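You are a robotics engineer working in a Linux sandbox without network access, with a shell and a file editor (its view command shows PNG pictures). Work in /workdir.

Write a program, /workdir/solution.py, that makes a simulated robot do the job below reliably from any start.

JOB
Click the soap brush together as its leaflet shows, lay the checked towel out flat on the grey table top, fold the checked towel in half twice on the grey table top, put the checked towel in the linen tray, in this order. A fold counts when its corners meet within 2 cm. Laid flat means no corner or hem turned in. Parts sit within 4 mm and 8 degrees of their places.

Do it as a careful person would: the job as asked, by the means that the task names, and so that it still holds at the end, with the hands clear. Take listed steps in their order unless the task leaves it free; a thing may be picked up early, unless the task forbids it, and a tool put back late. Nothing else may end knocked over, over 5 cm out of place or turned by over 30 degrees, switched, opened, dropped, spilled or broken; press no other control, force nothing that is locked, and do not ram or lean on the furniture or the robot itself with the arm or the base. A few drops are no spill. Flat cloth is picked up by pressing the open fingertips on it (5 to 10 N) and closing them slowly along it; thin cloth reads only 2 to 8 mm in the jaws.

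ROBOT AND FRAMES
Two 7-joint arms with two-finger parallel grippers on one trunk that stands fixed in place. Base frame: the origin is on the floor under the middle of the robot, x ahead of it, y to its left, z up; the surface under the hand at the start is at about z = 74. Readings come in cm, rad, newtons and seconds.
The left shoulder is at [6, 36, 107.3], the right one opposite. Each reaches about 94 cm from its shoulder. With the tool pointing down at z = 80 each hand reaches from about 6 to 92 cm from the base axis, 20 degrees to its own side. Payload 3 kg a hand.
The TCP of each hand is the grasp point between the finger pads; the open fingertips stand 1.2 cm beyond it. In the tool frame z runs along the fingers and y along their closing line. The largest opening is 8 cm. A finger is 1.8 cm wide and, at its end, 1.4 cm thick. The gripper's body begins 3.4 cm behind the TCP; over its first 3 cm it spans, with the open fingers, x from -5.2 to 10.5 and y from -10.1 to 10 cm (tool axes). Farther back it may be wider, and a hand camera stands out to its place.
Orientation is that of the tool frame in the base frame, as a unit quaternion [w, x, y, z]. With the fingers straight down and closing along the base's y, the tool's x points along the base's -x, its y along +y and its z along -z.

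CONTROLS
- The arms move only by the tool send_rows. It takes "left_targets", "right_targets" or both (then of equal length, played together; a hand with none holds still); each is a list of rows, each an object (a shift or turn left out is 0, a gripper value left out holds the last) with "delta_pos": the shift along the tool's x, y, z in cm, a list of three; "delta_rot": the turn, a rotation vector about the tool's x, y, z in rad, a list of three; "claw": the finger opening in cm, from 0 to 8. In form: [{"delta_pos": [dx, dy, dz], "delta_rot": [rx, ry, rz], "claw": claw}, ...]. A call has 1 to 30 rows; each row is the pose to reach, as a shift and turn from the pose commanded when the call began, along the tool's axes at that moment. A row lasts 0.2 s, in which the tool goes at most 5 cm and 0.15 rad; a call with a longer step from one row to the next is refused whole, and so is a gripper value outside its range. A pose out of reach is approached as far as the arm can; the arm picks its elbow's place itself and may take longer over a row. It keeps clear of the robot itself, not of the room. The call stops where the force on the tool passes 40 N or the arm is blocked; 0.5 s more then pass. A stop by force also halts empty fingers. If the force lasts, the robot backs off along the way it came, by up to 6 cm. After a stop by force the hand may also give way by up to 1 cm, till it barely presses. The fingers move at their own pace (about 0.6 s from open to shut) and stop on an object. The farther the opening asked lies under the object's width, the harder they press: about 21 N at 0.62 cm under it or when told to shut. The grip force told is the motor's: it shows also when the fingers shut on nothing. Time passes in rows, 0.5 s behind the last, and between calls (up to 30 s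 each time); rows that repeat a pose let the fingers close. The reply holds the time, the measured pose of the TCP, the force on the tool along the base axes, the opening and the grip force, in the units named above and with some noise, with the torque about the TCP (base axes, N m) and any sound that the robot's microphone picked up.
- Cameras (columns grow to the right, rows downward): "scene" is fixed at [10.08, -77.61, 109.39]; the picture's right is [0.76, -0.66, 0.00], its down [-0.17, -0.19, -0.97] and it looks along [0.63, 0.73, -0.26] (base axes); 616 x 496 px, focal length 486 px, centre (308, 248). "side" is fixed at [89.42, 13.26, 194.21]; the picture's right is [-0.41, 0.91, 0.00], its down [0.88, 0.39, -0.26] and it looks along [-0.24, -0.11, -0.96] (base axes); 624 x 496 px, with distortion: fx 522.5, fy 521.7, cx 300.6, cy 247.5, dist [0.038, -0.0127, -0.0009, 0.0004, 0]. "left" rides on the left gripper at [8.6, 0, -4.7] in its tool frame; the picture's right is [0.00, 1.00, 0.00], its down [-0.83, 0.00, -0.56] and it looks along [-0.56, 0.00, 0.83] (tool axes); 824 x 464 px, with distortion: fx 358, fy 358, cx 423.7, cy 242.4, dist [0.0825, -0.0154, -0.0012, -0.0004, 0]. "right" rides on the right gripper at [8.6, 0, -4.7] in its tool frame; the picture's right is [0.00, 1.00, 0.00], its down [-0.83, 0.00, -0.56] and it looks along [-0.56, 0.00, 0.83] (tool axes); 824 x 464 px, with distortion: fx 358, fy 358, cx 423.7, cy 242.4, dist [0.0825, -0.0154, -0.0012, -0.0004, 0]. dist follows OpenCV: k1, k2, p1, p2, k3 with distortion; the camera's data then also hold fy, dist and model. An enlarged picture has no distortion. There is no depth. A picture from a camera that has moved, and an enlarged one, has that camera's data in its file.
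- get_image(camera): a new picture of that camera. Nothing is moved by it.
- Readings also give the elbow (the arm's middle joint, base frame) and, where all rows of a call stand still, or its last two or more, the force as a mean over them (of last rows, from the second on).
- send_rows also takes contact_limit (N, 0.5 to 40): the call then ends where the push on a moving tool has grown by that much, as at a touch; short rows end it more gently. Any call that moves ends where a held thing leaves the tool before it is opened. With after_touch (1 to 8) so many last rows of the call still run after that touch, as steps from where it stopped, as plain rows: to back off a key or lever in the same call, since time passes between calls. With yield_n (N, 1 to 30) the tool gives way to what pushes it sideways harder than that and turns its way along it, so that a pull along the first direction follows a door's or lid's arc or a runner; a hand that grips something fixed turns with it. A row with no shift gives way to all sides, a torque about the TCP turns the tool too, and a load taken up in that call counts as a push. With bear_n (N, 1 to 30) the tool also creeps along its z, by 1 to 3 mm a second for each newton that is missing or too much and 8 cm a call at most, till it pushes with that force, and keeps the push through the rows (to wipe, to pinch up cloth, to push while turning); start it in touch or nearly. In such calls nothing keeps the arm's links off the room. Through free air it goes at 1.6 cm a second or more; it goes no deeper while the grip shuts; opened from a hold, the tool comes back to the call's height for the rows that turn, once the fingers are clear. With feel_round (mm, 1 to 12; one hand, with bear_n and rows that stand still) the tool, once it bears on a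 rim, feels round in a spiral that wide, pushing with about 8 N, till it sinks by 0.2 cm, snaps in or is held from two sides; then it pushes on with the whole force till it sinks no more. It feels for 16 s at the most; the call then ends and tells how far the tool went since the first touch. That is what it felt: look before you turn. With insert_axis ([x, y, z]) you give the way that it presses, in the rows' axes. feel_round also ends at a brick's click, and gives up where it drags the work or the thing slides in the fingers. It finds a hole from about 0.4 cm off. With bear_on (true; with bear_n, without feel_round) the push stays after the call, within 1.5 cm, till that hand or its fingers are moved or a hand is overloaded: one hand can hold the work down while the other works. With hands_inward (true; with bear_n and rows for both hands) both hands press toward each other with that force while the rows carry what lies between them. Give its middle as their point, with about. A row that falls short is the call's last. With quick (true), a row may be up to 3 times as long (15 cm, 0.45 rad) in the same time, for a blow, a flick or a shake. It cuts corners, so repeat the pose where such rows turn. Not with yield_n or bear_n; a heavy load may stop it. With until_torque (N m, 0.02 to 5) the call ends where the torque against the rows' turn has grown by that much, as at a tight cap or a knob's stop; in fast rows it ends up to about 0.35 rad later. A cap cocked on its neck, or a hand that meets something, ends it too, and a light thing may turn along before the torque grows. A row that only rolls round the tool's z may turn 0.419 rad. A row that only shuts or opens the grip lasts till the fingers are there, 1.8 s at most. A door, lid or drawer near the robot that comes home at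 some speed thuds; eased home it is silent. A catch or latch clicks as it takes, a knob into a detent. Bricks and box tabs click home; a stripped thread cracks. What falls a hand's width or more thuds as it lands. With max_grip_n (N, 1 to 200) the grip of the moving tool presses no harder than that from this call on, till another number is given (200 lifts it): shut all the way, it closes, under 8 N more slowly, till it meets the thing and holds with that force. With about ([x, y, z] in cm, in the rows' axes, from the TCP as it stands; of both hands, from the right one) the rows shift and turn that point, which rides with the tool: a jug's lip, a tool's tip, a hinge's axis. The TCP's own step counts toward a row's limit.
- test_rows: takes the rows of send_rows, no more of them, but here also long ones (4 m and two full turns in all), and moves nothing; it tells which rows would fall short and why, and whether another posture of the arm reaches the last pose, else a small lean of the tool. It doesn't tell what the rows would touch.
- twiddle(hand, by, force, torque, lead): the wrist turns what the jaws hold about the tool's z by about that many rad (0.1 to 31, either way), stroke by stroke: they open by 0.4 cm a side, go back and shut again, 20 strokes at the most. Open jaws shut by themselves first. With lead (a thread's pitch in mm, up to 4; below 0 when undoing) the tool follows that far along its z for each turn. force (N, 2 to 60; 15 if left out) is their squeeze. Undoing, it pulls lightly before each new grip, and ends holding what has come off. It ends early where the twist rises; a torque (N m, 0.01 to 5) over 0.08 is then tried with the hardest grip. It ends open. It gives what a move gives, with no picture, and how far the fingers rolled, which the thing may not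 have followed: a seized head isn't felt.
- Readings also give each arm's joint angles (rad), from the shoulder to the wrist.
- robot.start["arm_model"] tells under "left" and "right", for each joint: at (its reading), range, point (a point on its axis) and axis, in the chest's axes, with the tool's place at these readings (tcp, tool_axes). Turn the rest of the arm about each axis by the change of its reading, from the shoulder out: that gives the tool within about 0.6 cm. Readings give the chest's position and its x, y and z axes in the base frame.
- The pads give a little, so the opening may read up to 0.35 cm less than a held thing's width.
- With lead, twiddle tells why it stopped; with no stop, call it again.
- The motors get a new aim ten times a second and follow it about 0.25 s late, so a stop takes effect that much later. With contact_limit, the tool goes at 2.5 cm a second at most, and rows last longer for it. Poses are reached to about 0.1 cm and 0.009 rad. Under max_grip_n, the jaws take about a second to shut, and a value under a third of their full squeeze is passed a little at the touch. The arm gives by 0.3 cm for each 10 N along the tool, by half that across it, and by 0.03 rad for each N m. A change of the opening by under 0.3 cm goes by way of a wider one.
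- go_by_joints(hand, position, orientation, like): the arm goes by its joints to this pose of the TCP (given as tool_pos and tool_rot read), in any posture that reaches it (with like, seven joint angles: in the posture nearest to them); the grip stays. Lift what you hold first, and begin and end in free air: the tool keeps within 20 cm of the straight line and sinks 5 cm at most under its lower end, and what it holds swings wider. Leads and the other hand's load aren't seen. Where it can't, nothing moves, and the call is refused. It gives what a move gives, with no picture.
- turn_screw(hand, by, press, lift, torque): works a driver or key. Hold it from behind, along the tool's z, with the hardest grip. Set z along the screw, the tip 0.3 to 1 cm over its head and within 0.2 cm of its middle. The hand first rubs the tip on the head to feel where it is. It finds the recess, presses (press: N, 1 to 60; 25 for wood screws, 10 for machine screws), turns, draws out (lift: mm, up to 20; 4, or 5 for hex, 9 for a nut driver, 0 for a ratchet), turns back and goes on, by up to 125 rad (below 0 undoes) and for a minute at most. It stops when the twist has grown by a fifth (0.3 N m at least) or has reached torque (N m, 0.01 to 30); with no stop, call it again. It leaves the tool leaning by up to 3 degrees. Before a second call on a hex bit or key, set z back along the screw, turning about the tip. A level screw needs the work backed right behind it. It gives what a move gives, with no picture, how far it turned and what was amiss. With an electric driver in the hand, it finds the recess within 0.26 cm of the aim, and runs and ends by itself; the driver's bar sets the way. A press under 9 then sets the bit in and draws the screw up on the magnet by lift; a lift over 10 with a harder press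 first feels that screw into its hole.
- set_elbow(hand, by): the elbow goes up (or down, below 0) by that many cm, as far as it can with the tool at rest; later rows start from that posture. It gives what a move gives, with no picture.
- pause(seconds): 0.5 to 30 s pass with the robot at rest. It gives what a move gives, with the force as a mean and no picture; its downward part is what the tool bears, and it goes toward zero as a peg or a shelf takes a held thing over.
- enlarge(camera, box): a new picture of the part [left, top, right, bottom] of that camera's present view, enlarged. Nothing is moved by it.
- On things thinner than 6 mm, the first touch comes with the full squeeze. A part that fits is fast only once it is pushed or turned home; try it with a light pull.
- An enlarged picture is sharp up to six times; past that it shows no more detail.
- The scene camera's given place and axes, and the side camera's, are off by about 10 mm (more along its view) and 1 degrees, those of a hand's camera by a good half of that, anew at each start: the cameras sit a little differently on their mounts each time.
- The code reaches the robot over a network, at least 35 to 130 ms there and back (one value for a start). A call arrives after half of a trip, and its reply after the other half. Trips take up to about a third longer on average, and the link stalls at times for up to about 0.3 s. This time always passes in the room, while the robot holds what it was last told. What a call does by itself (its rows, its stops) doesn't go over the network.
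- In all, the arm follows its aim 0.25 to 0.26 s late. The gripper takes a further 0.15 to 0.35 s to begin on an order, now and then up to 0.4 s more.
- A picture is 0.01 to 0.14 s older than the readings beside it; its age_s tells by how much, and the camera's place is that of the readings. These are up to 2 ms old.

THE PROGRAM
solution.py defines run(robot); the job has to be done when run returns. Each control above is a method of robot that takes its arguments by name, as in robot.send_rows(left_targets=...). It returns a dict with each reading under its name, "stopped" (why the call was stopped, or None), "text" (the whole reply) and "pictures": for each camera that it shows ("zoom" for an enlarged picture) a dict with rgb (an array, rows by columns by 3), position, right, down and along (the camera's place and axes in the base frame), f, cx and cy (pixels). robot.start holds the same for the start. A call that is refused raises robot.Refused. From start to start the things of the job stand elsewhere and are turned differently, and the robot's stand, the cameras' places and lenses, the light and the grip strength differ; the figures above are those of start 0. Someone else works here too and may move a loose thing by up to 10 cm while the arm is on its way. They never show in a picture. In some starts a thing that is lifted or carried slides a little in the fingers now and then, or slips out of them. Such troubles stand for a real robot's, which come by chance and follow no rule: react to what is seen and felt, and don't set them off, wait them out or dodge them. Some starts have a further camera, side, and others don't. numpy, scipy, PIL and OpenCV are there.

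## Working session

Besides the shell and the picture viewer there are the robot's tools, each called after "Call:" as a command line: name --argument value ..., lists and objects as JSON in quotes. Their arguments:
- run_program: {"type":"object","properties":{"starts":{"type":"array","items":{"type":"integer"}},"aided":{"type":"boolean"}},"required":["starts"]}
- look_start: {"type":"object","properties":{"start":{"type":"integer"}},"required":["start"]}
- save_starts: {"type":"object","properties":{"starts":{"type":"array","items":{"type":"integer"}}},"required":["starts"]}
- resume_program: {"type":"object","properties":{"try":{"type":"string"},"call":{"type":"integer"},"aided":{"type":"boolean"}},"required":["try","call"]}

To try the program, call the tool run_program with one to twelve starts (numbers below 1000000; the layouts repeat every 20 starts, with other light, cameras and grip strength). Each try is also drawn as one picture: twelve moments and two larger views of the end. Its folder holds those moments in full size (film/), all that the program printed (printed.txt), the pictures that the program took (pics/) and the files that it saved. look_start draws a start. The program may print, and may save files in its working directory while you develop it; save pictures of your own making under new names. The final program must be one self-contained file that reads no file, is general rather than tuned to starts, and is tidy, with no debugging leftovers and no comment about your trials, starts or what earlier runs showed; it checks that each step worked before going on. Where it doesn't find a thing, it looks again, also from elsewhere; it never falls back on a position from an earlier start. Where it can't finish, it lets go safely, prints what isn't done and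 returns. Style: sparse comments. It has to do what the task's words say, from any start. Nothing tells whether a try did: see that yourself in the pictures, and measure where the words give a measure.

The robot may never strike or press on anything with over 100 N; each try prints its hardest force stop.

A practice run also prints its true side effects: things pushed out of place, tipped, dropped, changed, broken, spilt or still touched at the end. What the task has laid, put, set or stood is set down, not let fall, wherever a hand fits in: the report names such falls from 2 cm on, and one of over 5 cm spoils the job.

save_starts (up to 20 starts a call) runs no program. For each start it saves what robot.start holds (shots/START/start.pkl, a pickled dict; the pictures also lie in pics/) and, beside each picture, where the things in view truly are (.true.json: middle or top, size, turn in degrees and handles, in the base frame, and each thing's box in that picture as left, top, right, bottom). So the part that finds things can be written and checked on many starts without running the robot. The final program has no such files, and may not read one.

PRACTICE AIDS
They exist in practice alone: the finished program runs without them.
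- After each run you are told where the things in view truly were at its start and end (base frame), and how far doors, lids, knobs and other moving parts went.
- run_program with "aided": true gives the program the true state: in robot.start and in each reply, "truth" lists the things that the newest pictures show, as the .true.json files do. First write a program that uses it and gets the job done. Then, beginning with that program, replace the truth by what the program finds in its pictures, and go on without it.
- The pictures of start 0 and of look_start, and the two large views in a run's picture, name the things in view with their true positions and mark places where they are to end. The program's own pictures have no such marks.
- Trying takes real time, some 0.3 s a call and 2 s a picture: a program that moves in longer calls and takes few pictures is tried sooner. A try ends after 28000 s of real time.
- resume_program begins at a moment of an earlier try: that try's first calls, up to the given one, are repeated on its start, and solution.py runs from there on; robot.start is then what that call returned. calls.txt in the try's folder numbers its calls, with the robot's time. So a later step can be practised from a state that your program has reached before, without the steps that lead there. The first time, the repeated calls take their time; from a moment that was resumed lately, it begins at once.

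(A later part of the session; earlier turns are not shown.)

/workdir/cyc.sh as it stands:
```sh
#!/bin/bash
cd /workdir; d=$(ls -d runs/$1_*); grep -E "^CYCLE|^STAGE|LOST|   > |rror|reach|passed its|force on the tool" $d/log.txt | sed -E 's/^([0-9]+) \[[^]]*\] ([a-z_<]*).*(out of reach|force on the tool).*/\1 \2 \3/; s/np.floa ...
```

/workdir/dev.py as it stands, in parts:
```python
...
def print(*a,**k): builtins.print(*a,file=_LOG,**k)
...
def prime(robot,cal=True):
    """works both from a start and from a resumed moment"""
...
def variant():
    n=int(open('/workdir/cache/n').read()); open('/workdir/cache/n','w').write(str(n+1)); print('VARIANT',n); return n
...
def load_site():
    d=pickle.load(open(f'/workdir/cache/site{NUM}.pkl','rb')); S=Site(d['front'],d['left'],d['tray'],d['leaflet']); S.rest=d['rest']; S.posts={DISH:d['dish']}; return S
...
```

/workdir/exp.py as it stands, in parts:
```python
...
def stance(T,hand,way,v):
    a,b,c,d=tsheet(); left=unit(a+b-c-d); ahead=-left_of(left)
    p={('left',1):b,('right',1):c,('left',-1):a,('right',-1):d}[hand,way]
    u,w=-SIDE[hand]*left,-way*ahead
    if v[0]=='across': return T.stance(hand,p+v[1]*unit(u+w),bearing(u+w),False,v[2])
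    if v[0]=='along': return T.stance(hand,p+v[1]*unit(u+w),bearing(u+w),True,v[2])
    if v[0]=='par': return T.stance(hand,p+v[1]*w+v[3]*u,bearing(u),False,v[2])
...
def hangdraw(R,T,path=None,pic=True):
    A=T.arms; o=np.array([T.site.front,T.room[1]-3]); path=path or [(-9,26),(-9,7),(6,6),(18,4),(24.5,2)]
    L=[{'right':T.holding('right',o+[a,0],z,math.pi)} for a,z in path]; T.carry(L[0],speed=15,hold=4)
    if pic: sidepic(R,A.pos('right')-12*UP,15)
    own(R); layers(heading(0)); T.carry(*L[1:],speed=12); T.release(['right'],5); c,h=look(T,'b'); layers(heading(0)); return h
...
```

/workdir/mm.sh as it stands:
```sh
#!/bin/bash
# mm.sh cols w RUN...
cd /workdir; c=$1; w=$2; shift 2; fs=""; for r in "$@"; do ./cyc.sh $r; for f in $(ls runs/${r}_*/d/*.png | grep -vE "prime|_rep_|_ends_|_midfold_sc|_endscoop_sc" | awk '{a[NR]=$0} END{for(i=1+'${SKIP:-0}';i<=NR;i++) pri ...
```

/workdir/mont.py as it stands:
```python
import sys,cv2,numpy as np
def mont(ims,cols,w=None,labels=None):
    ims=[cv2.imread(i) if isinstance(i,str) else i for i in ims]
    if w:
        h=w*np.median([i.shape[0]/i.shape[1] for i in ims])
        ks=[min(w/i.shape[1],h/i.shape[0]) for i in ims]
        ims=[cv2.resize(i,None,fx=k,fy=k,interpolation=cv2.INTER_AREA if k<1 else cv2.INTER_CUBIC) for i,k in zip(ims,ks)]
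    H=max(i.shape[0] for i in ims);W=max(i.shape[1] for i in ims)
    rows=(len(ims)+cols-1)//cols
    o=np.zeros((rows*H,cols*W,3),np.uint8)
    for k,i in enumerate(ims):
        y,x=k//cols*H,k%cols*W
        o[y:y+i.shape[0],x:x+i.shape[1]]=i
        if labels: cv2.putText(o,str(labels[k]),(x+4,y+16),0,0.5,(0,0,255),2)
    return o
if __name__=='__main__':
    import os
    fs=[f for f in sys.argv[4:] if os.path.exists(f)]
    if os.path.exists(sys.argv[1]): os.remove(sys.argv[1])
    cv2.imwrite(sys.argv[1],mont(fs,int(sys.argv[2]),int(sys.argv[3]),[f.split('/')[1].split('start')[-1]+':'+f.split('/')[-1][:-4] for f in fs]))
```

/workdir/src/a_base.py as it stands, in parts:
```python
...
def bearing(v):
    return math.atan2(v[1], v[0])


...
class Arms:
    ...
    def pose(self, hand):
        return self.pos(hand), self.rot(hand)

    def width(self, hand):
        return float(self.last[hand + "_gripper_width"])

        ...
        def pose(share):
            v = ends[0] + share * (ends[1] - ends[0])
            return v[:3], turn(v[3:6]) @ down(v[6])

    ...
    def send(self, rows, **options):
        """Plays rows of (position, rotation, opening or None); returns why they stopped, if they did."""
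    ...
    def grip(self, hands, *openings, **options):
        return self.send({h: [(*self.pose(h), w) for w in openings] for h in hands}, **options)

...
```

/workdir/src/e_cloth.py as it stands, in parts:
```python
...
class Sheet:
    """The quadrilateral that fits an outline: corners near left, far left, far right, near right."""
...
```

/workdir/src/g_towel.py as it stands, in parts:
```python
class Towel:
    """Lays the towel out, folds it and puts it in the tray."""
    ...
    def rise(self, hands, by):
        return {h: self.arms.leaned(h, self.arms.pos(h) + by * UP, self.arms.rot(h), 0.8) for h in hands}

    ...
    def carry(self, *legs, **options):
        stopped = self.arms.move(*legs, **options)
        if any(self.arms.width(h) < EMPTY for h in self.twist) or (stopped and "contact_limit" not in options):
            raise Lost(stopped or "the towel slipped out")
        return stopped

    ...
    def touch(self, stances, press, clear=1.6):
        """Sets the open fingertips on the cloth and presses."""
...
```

View /workdir/v/a.jpg

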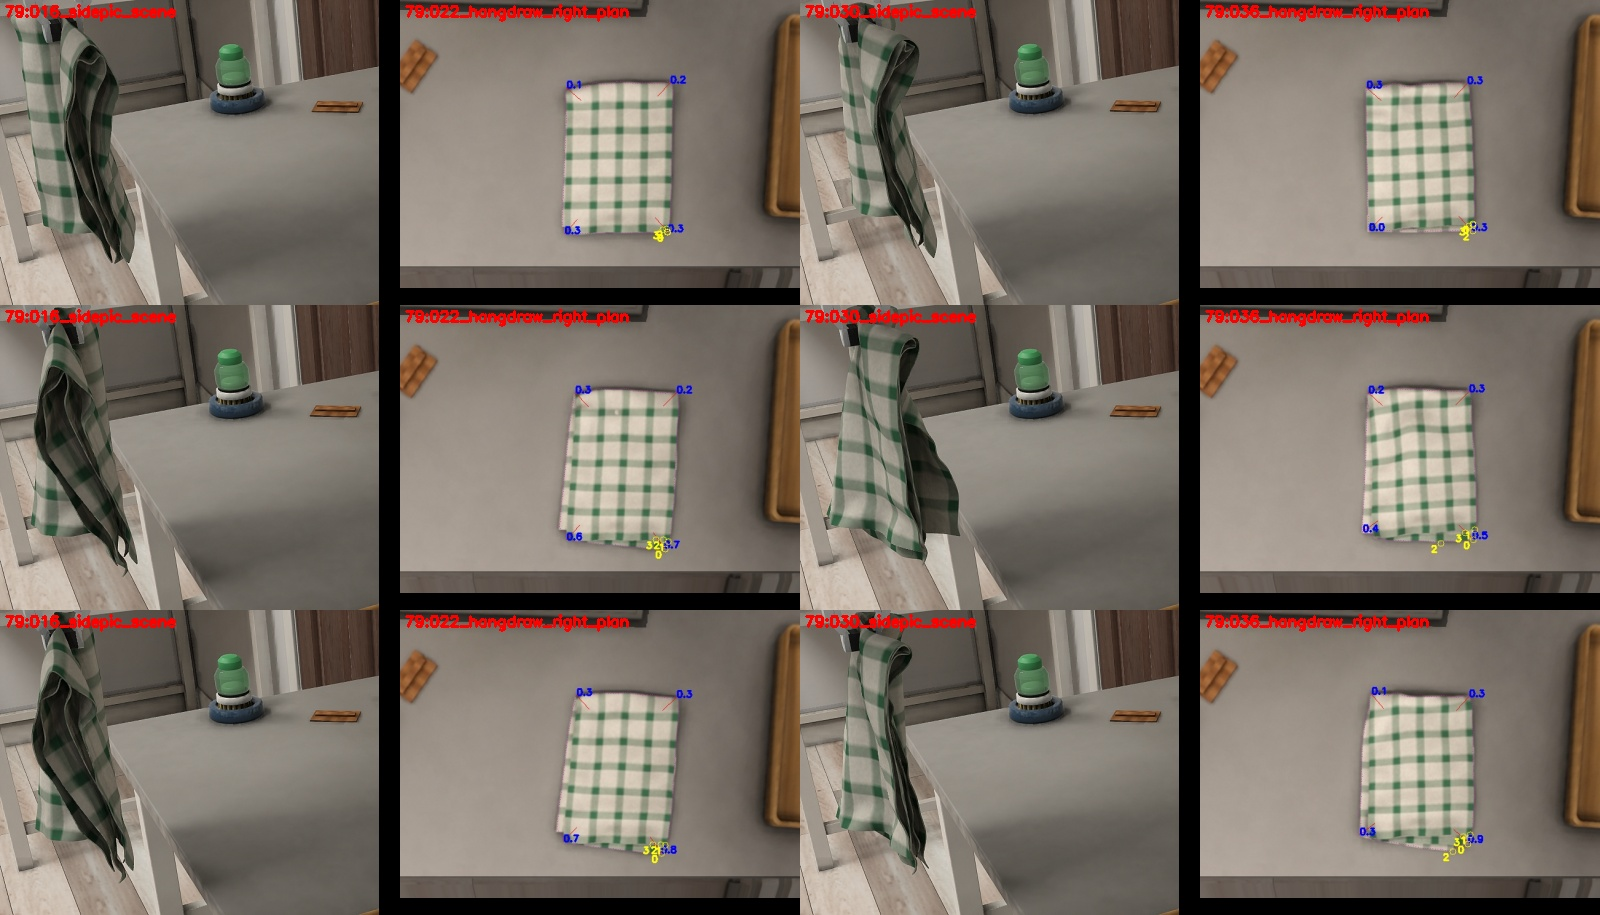

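```bash
cd /workdir && cat > solution.py <<'E'
exec(open('/workdir/dev.py').read()); exec(open('/workdir/exp.py').read())
@guarded
def run(robot):
    SHOW.clear(); R,A,E=prime(robot); T=Towel(A,E,load_site()); v=variant()
    h=Sheet(T.see('right',T.room,(23,32),0.2).outline); hand,inward='right',bearing(h.left); print('CYCLE',v)
    S=lambda x:T.stance(hand,h.middle+x*h.ahead,inward,True,8,math.pi-inward)
    def stroke(a,b,press): A.send({hand:[(*A.pose(hand),w) for w in [a,a,*np.linspace(a,b,7)[1:],b]]},bear_n=press,max_grip_n=15)
    def shut(x,dz): A.go(hand,S(x)[0]+dz*UP,speed=8); A.grip([hand],0,max_grip_n=15); print('   >',x,A.width(hand))
    x0=0 if v==0 else -0.8
    T.touch({hand:S(x0)},4,2.2); stroke(8,3.2 if v==0 else 3.5,5); A.go(hand,A.pos(hand)+0.4*UP)
    if v==0:
        for x in (0,0.5,1,-0.5,-1,-1.5): shut(x,0.6); A.grip([hand],3.5)
        shut(-0.8,0.6)
    elif v==1:
        shut(x0,0.6); A.grip([hand],8); A.go(hand,S(x0)[0]+0.35*UP); stroke(8,5.2,3); shut(x0,1.3)
    elif v==2:
        shut(x0,0.6); A.go(hand,S(x0)[0]+4.5*UP,speed=8); A.go(hand,S(x0)[0]+2.6*UP,speed=8); A.grip([hand],2.6); shut(x0,1.3)
    else: shut(x0,0.6)
    T.twist[hand]=S(x0)[2]; T.carry(T.rise([hand],22),speed=15); print('   >',A.width(hand)); hangdraw(R,T)
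E
echo 0 > cache/n
```

```text
(no output)
```

Call:
resume_program --try "084_start79" --call 212 --aided true

```text
start 79: the program ran to its end; ended at 425 s after 39 calls; force stops 0; side effects: none; picture: runs/095_start79/film.png
truly, at the start (base frame, cm): brush dish middle [82.0, 11.7, 75.0], turned 114.0 degrees; bristle head middle [58.4, 31.6, 76.1], turned -90.0 degrees; brush seal middle [83.3, 28.8, 74.9], turned -125.0 degrees; soap chamber middle [70.7, 13.5, 76.2], turned 113.0 degrees; push top middle [62.0, 24.0, 74.9], turned 41.0 degrees; checked towel middle [72.6, -1.7, 75.9], its own corners [[69.1, 10.2, 74.1], [76.8, 2.4, 74.1], [79.7, -0.7, 74.1], [63.6, -15.9, 74.1]], 24% lying open; grey table top top [82.7, -4.8, 74.0], turned -90.0 degrees; linen tray top [73.9, -39.5, 74.6], turned -94.0 degrees; ring rest middle [83.3, 28.8, 74.3], turned -125.0 degrees; linen tray middle [73.9, -39.5, 75.4], turned -94.0 degrees
truly, at the end (base frame, cm): brush dish middle [70.4, 38.1, 75.0], turned 109.0 degrees; bristle head middle [70.3, 38.2, 76.9], turned -91.0 degrees; brush seal middle [70.3, 38.2, 77.9], turned -124.0 degrees; soap chamber middle [70.3, 38.2, 80.4], turned 170.0 degrees; push top middle [70.3, 38.2, 82.9], turned 41.0 degrees; checked towel middle [68.6, -4.7, 74.3], its own corners [[55.5, -11.9, 74.6], [56.7, -12.7, 74.1], [59.6, -13.6, 74.1], [58.6, -12.4, 74.3]], 27% lying open; grey table top top [82.7, -4.8, 74.0], turned -90.0 degrees; linen tray top [73.9, -39.5, 74.6], turned -94.0 degrees
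```

Call:
resume_program --try "084_start79" --call 212 --aided true

```text
start 79: the program ran to its end; ended at 413 s after 26 calls; force stops 0; side effects: none; picture: runs/096_start79/film.png
truly, at the start (base frame, cm): brush dish middle [82.0, 11.7, 75.0], turned 114.0 degrees; bristle head middle [58.4, 31.6, 76.1], turned -90.0 degrees; brush seal middle [83.3, 28.8, 74.9], turned -125.0 degrees; soap chamber middle [70.7, 13.5, 76.2], turned 113.0 degrees; push top middle [62.0, 24.0, 74.9], turned 41.0 degrees; checked towel middle [72.6, -1.7, 75.9], its own corners [[69.1, 10.2, 74.1], [76.8, 2.4, 74.1], [79.7, -0.7, 74.1], [63.6, -15.9, 74.1]], 24% lying open; grey table top top [82.7, -4.8, 74.0], turned -90.0 degrees; linen tray top [73.9, -39.5, 74.6], turned -94.0 degrees; ring rest middle [83.3, 28.8, 74.3], turned -125.0 degrees; linen tray middle [73.9, -39.5, 75.4], turned -94.0 degrees
truly, at the end (base frame, cm): brush dish middle [70.4, 38.1, 75.0], turned 109.0 degrees; bristle head middle [70.3, 38.2, 76.9], turned -91.0 degrees; brush seal middle [70.3, 38.2, 77.9], turned -124.0 degrees; soap chamber middle [70.3, 38.2, 80.4], turned 170.0 degrees; push top middle [70.3, 38.2, 82.9], turned 41.0 degrees; checked towel middle [68.7, -4.3, 74.4], its own corners [[57.5, -12.1, 74.6], [57.6, -12.1, 74.8], [57.4, -8.9, 74.1], [57.4, -12.1, 74.5]], 25% lying open; grey table top top [82.7, -4.8, 74.0], turned -90.0 degrees; linen tray top [73.9, -39.5, 74.6], turned -94.0 degrees
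```

Call:
resume_program --try "084_start79" --call 212 --aided true

```text
start 79: the program ran to its end; ended at 406 s after 26 calls; force stops 0; side effects: none; picture: runs/097_start79/film.png
truly, at the start (base frame, cm): brush dish middle [82.0, 11.7, 75.0], turned 114.0 degrees; bristle head middle [58.4, 31.6, 76.1], turned -90.0 degrees; brush seal middle [83.3, 28.8, 74.9], turned -125.0 degrees; soap chamber middle [70.7, 13.5, 76.2], turned 113.0 degrees; push top middle [62.0, 24.0, 74.9], turned 41.0 degrees; checked towel middle [72.6, -1.7, 75.9], its own corners [[69.1, 10.2, 74.1], [76.8, 2.4, 74.1], [79.7, -0.7, 74.1], [63.6, -15.9, 74.1]], 24% lying open; grey table top top [82.7, -4.8, 74.0], turned -90.0 degrees; linen tray top [73.9, -39.5, 74.6], turned -94.0 degrees; ring rest middle [83.3, 28.8, 74.3], turned -125.0 degrees; linen tray middle [73.9, -39.5, 75.4], turned -94.0 degrees
truly, at the end (base frame, cm): brush dish middle [70.4, 38.1, 75.0], turned 109.0 degrees; bristle head middle [70.3, 38.2, 76.9], turned -91.0 degrees; brush seal middle [70.3, 38.2, 77.9], turned -124.0 degrees; soap chamber middle [70.3, 38.2, 80.4], turned 170.0 degrees; push top middle [70.3, 38.2, 82.9], turned 41.0 degrees; checked towel middle [68.0, -4.3, 74.4], its own corners [[54.7, -11.7, 74.7], [56.3, -12.7, 74.1], [58.1, -8.6, 74.1], [57.4, -11.2, 74.2]], 28% lying open; grey table top top [82.7, -4.8, 74.0], turned -90.0 degrees; linen tray top [73.9, -39.5, 74.6], turned -94.0 degrees
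```

Call:
resume_program --try "084_start79" --call 212 --aided true

```text
start 79: the program ran to its end; ended at 399 s after 21 calls; force stops 0; side effects: none; picture: runs/098_start79/film.png
truly, at the start (base frame, cm): brush dish middle [82.0, 11.7, 75.0], turned 114.0 degrees; bristle head middle [58.4, 31.6, 76.1], turned -90.0 degrees; brush seal middle [83.3, 28.8, 74.9], turned -125.0 degrees; soap chamber middle [70.7, 13.5, 76.2], turned 113.0 degrees; push top middle [62.0, 24.0, 74.9], turned 41.0 degrees; checked towel middle [72.6, -1.7, 75.9], its own corners [[69.1, 10.2, 74.1], [76.8, 2.4, 74.1], [79.7, -0.7, 74.1], [63.6, -15.9, 74.1]], 24% lying open; grey table top top [82.7, -4.8, 74.0], turned -90.0 degrees; linen tray top [73.9, -39.5, 74.6], turned -94.0 degrees; ring rest middle [83.3, 28.8, 74.3], turned -125.0 degrees; linen tray middle [73.9, -39.5, 75.4], turned -94.0 degrees
truly, at the end (base frame, cm): brush dish middle [70.4, 38.1, 75.0], turned 109.0 degrees; bristle head middle [70.3, 38.2, 76.9], turned -91.0 degrees; brush seal middle [70.3, 38.2, 77.9], turned -124.0 degrees; soap chamber middle [70.3, 38.2, 80.4], turned 170.0 degrees; push top middle [70.3, 38.2, 82.9], turned 41.0 degrees; checked towel middle [68.1, -4.4, 74.4], its own corners [[56.6, -12.2, 74.5], [56.6, -12.2, 74.7], [57.1, -12.4, 74.1], [57.1, -11.7, 74.3]], 26% lying open; grey table top top [82.7, -4.8, 74.0], turned -90.0 degrees; linen tray top [73.9, -39.5, 74.6], turned -94.0 degrees
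```

```bash
cd /workdir && SKIP=1 ./mm.sh 8 240 095 096 097 098 | sed -E 's/STAGE b @[0-9]* mid\[[^]]*\]//g; s/open.*SPREAD[^;]*//' | grep .; ls runs/084_start60/d | sed -n '/118_/,/153_/p' | grep png | tr '\n' ' '
```

```text
C 0;0 1.11;0.5 1.13;1 0.35;-0.5 0.37;-1 0.57;-1.5 0.55;-0.8 0.54;0.54;along [-0.1 -0.2 0.5 -0.1] across [ 0.8 0.6 -1.5 0.2] z [3.1 4.6 7.2 6.3] max 4.7; L[25.7 26.3] W[16.7 17.4] r1.0 b1.5 a0.283 ;along [-2.1 -0.9 2. 1. ] across [ 0.8 -0. -0.9 0.2] z [0.6 0.1 0.1 0.3] max 4.5;
C 1;-0.8 0.39;-0.8 0.42;0.42;along [-0.5 -0.8 1.1 0. ] across [ 0. -0.2 0.3 -0.2] z [5.2 5.5 5.1 5.4] max 2.0; L[23.6 23.7] W[16.9 16.8] r1.2 b1.3 a0.254 ;along [ 0. 0.1 -0.1 -0.1] across [-0.8 -0.8 2.4 -0.8] z [0.6 0.8 0.1 0.5] max 3.3;
C 2;-0.8 0.29;-0.8 0.35;0.35;along [-0.2 -0.5 0.9 -0.2] across [ 0. -0.7 0.4 0.3] z [2.3 4. 5.5 5.2] max 3.4; L[26.4 25.7] W[17.8 16.5] r1.2 b1.8 a0.284 ;along [-1.9 -0.3 1.5 0.8] across [-0.6 -1.6 2.5 -0.1] z [0.7 0.1 0.1 0.2] max 4.6;
C 3;-0.8 0.39;0.39;along [-0.4 -0.5 0.8 0.2] across [ 0.2 0. -0.8 0.5] z [4.2 4.7 4.4 4.4] max 1.6; L[23.8 23.8] W[17.1 17. ] r0.8 b0.7 a0.261 ;along [-0.2 -0.2 0.2 0.2] across [-0.1 -0.1 -0.3 0.4] z [0.5 0.7 0.1 0.3] max 0.8;
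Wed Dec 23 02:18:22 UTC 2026
118_find_right.png 126_trail_left.png 129_peek_left.png 141_peek_right.png 
```

```bash
cd /workdir && wc -l src/*.py full.py exp.py dev.py && cat full.py && cat src/a_base.py
```

```text
   219 src/a_base.py
   228 src/b_cam.py
    55 src/c_site.py
   164 src/d_find.py
   118 src/e_cloth.py
   308 src/f_brush.py
   415 src/g_towel.py
     7 full.py
   307 exp.py
   191 dev.py
  2012 total
exec(open('/workdir/dev.py').read())
@guarded
def run(robot):
    SHOW.clear(); R,A,E,S,V=begin(robot); B=Brush(A,E,S); T=Towel(A,E,S)
    B.assemble(V,T.spot(0,LONG/2)); save_site(S); print('RES calls',R.n); SHOW.add('towel')
    T.sight_tray(); T.choose_room(); print('RES room',T.room.round())
    T.stow(); print('RES DONE')
import contextlib
import functools
import itertools
import math

import cv2
import numpy as np
from scipy import ndimage, optimize
from scipy.spatial.transform import Rotation

HANDS = ("left", "right")
OTHER = {"left": "right", "right": "left"}
SIDE = {"left": 1.0, "right": -1.0}
DOWN = np.diag([-1.0, 1.0, -1.0])
UP = np.array([0.0, 0.0, 1.0])
TABLE = 74.0
TIP = 1.2
ARM_LENGTH, ARM_FOLDED, WRIST_OFFSET, WRIST_BACK = 71.9, 21.4, 8.8, 20.7
WRIST_PLAY = 2.7
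EASY_POSTURE = [0.0, 0.2, 0.0, 1.8, 0.0, 1.6, 0.0]
CAMERA, CAMERA_AXIS = np.array([8.6, 0.0, -4.7]), np.array([-0.563, 0.0, 0.826])


class Failed(Exception):
    """A step could not be done."""


class Lost(Exception):
    """A thing is not where it was seen, or not held as planned; the step can be tried again."""


class Missed(Lost):
    """The fingers shut on nothing."""


def unit(v):
    v = np.asarray(v, float)
    return v / np.maximum(np.linalg.norm(v, axis=-1, keepdims=True), 1e-9)


def dist(a, b):
    return float(np.linalg.norm(np.asarray(a, float) - np.asarray(b, float)))


def at(xy, z):
    return np.array([xy[0], xy[1], z], float)


def heading(angle):
    return np.array([math.cos(angle), math.sin(angle)])


def bearing(v):
    return math.atan2(v[1], v[0])


def left_of(v):
    return np.array([-v[1], v[0]])


def frame(angle):
    """Columns: the direction at this bearing and the one to its left."""
    return np.column_stack([heading(angle), left_of(heading(angle))])


def lattice(xs, ys, zs):
    return np.array(list(itertools.product(xs, ys, zs)), float)


def circle(radius, z, count=48):
    return np.array([at(radius * heading(a), z) for a in np.arange(count) * 2 * math.pi / count])


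def resampled(path, run, steps):
    return np.column_stack([np.interp(steps, run, c) for c in path.T])


def lengths_along(path):
    return np.concatenate([[0], np.cumsum(np.linalg.norm(np.diff(path, axis=0), axis=1))])


def wrap(angle, period=2 * math.pi):
    return (angle + period / 2) % period - period / 2


def turn(vector):
    return Rotation.from_rotvec(np.asarray(vector, float)).as_matrix()


def rotvec(matrix):
    return Rotation.from_matrix(matrix).as_rotvec()


def down(yaw=0.0, pitch=0.0):
    """Fingers down, turned by yaw; a positive pitch swings the tips ahead."""
    return turn([0, 0, yaw]) @ turn([0, -pitch, 0]) @ DOWN


class Arms:
    """Moves both hands to poses given in the base frame."""

    def __init__(self, robot):
        self.robot = robot
        self.last = robot.start
        self.heard = ""
        chest = np.array(robot.start["chest position"], float)
        self.shoulder = {h: chest + robot.start["arm_model"][h]["point"][0] for h in HANDS}

    def pos(self, hand):
        return np.array(self.last[hand + "_tool_pos"], float)

    def rot(self, hand):
        w, x, y, z = self.last[hand + "_tool_rot"]
        return Rotation.from_quat([x, y, z, w]).as_matrix()

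    def pose(self, hand):
        return self.pos(hand), self.rot(hand)

    def width(self, hand):
        return float(self.last[hand + "_gripper_width"])

    def force(self, hand):
        return np.array(self.last.get(hand + "_mean force", self.last[hand + "_contact_force"]), float)

    def extent(self, hand, position, rotation):
        """The distance from the shoulder to the wrist at this pose."""
        arm = np.asarray(position, float) - WRIST_BACK * rotation[:, 2] - self.shoulder[hand]
        along = arm @ rotation[:, 2]
        return math.hypot(along, math.sqrt(max(arm @ arm - along ** 2, 0)) - WRIST_OFFSET)

    def slack(self, hand, position, rotation):
        """How far the arm is from being stretched or folded at this pose."""
        extent = self.extent(hand, position, rotation)
        return min(ARM_LENGTH - extent, extent - ARM_FOLDED)

    def leaned(self, hand, position, rotation, spare=2.0):
        """The pose with the tool leaned outward or inward just enough to reach it."""
        axis = unit(np.cross(np.asarray(position, float) - self.shoulder[hand], UP))
        axis *= 1 if self.extent(hand, position, rotation) > ARM_LENGTH / 2 else -1
        for lean in np.arange(0, 1.1, 0.03):
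            tilted = turn(lean * axis) @ rotation
            if self.slack(hand, position, tilted) > spare:
                break
        return np.asarray(position, float), tilted

    def wrist(self, hand, position, yaw):
        """How far the last joint is from the middle of its range when the tool is turned to this yaw."""
        return wrap(yaw - bearing(position[:2] - self.shoulder[hand][:2]) + SIDE[hand] * math.pi / 4)

    def way(self, hand, start, end):
        """The poses from one to another, turning the way round that the wrist allows."""
        ends = []
        for position, rotation in (start, end):
            tilt = unit(np.cross(-UP, rotation[:, 2])) * math.acos(np.clip(-rotation[2, 2], -1, 1))
            yaw = bearing(-(turn(-tilt) @ rotation)[:, 0])
            ends.append(np.array([*position, *tilt, self.wrist(hand, position, yaw) - self.wrist(hand, position, 0)]))

        def pose(share):
            v = ends[0] + share * (ends[1] - ends[0])
            return v[:3], turn(v[3:6]) @ down(v[6])

        return pose

    def send(self, rows, **options):
        """Plays rows of (position, rotation, opening or None); returns why they stopped, if they did."""
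        count = max(len(r) for r in rows.values())
        for first in range(0, count, 30):
            targets = {}
            for hand, poses in rows.items():
                p0, r0 = self.pose(hand) if first == 0 else poses[first - 1][:2]
                targets[hand + "_targets"] = out = []
                for p, r, claw in poses[first:first + 30]:
                    out.append({"delta_pos": (r0.T @ (p - p0)).tolist(), "delta_rot": rotvec(r0.T @ r).tolist()})
                    if claw is not None:
                        out[-1]["claw"] = float(np.clip(claw, 0, 8))
            self.last = self.robot.send_rows(**targets, **options)
            self.heard += str(self.last.get("heard", ""))
            if self.last["stopped"]:
                return self.last["stopped"]
            if "bear_n" not in options and any(dist(r[:first + 30][-1][0], self.pos(h)) > 1.5 for h, r in rows.items()):
                return "the hand fell short of its aim"
        return None

    def move(self, *legs, speed=22.0, spin=0.7, claw=None, hold=0, **options):
        """Each leg maps hands to a position or to (position, rotation); the legs run one after another."""
        hands = [h for h in HANDS if any(h in leg for leg in legs)]
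        now = {h: self.pose(h) for h in hands}
        rows = {h: [] for h in hands}
        for leg in legs:
            goal = dict(now)
            for h, g in leg.items():
                goal[h] = (np.asarray(g[0], float), g[1]) if isinstance(g, tuple) else (np.asarray(g, float), now[h][1])
            ways = {h: self.way(h, now[h], goal[h]) for h in hands}
            seconds = 0.01
            for way in ways.values():
                for (p0, r0), (p1, r1) in itertools.pairwise(map(way, np.linspace(0, 1, 7))):
                    seconds = max(seconds, 6 * dist(p0, p1) / speed, 6 * np.linalg.norm(rotvec(r0.T @ r1)) / spin)
            steps = math.ceil(seconds / 0.2)
            for h in hands:
                rows[h] += [(*ways[h](k / steps), (claw or {}).get(h)) for k in range(1, steps + 1)]
            now = goal
        return self.send({h: r + [r[-1]] * hold for h, r in rows.items()}, **options)

    def go(self, hand, *stops, claw=None, **options):
        return self.move(*({hand: s} for s in stops), claw={hand: claw}, **options)

    def grip(self, hands, *openings, **options):
        return self.send({h: [(*self.pose(h), w) for w in openings] for h in hands}, **options)

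    def unwind(self, hand, position, rotation):
        """Goes to a pose by the joints, if the arm fell short of it or is wound up at the shoulder."""
        joints = self.last[hand + "_joint angles"]
        if abs(joints[0]) > 1.3 or abs(joints[2]) > 0.7 or dist(self.pos(hand), position) > 3:
            with contextlib.suppress(self.robot.Refused):
                self.last = self.robot.go_by_joints(hand=hand, position=position.tolist(), like=EASY_POSTURE,
                                                    orientation=np.roll(Rotation.from_matrix(rotation).as_quat(), 1).tolist())

    def wait(self, seconds):
        self.last = self.robot.pause(seconds=seconds)
```

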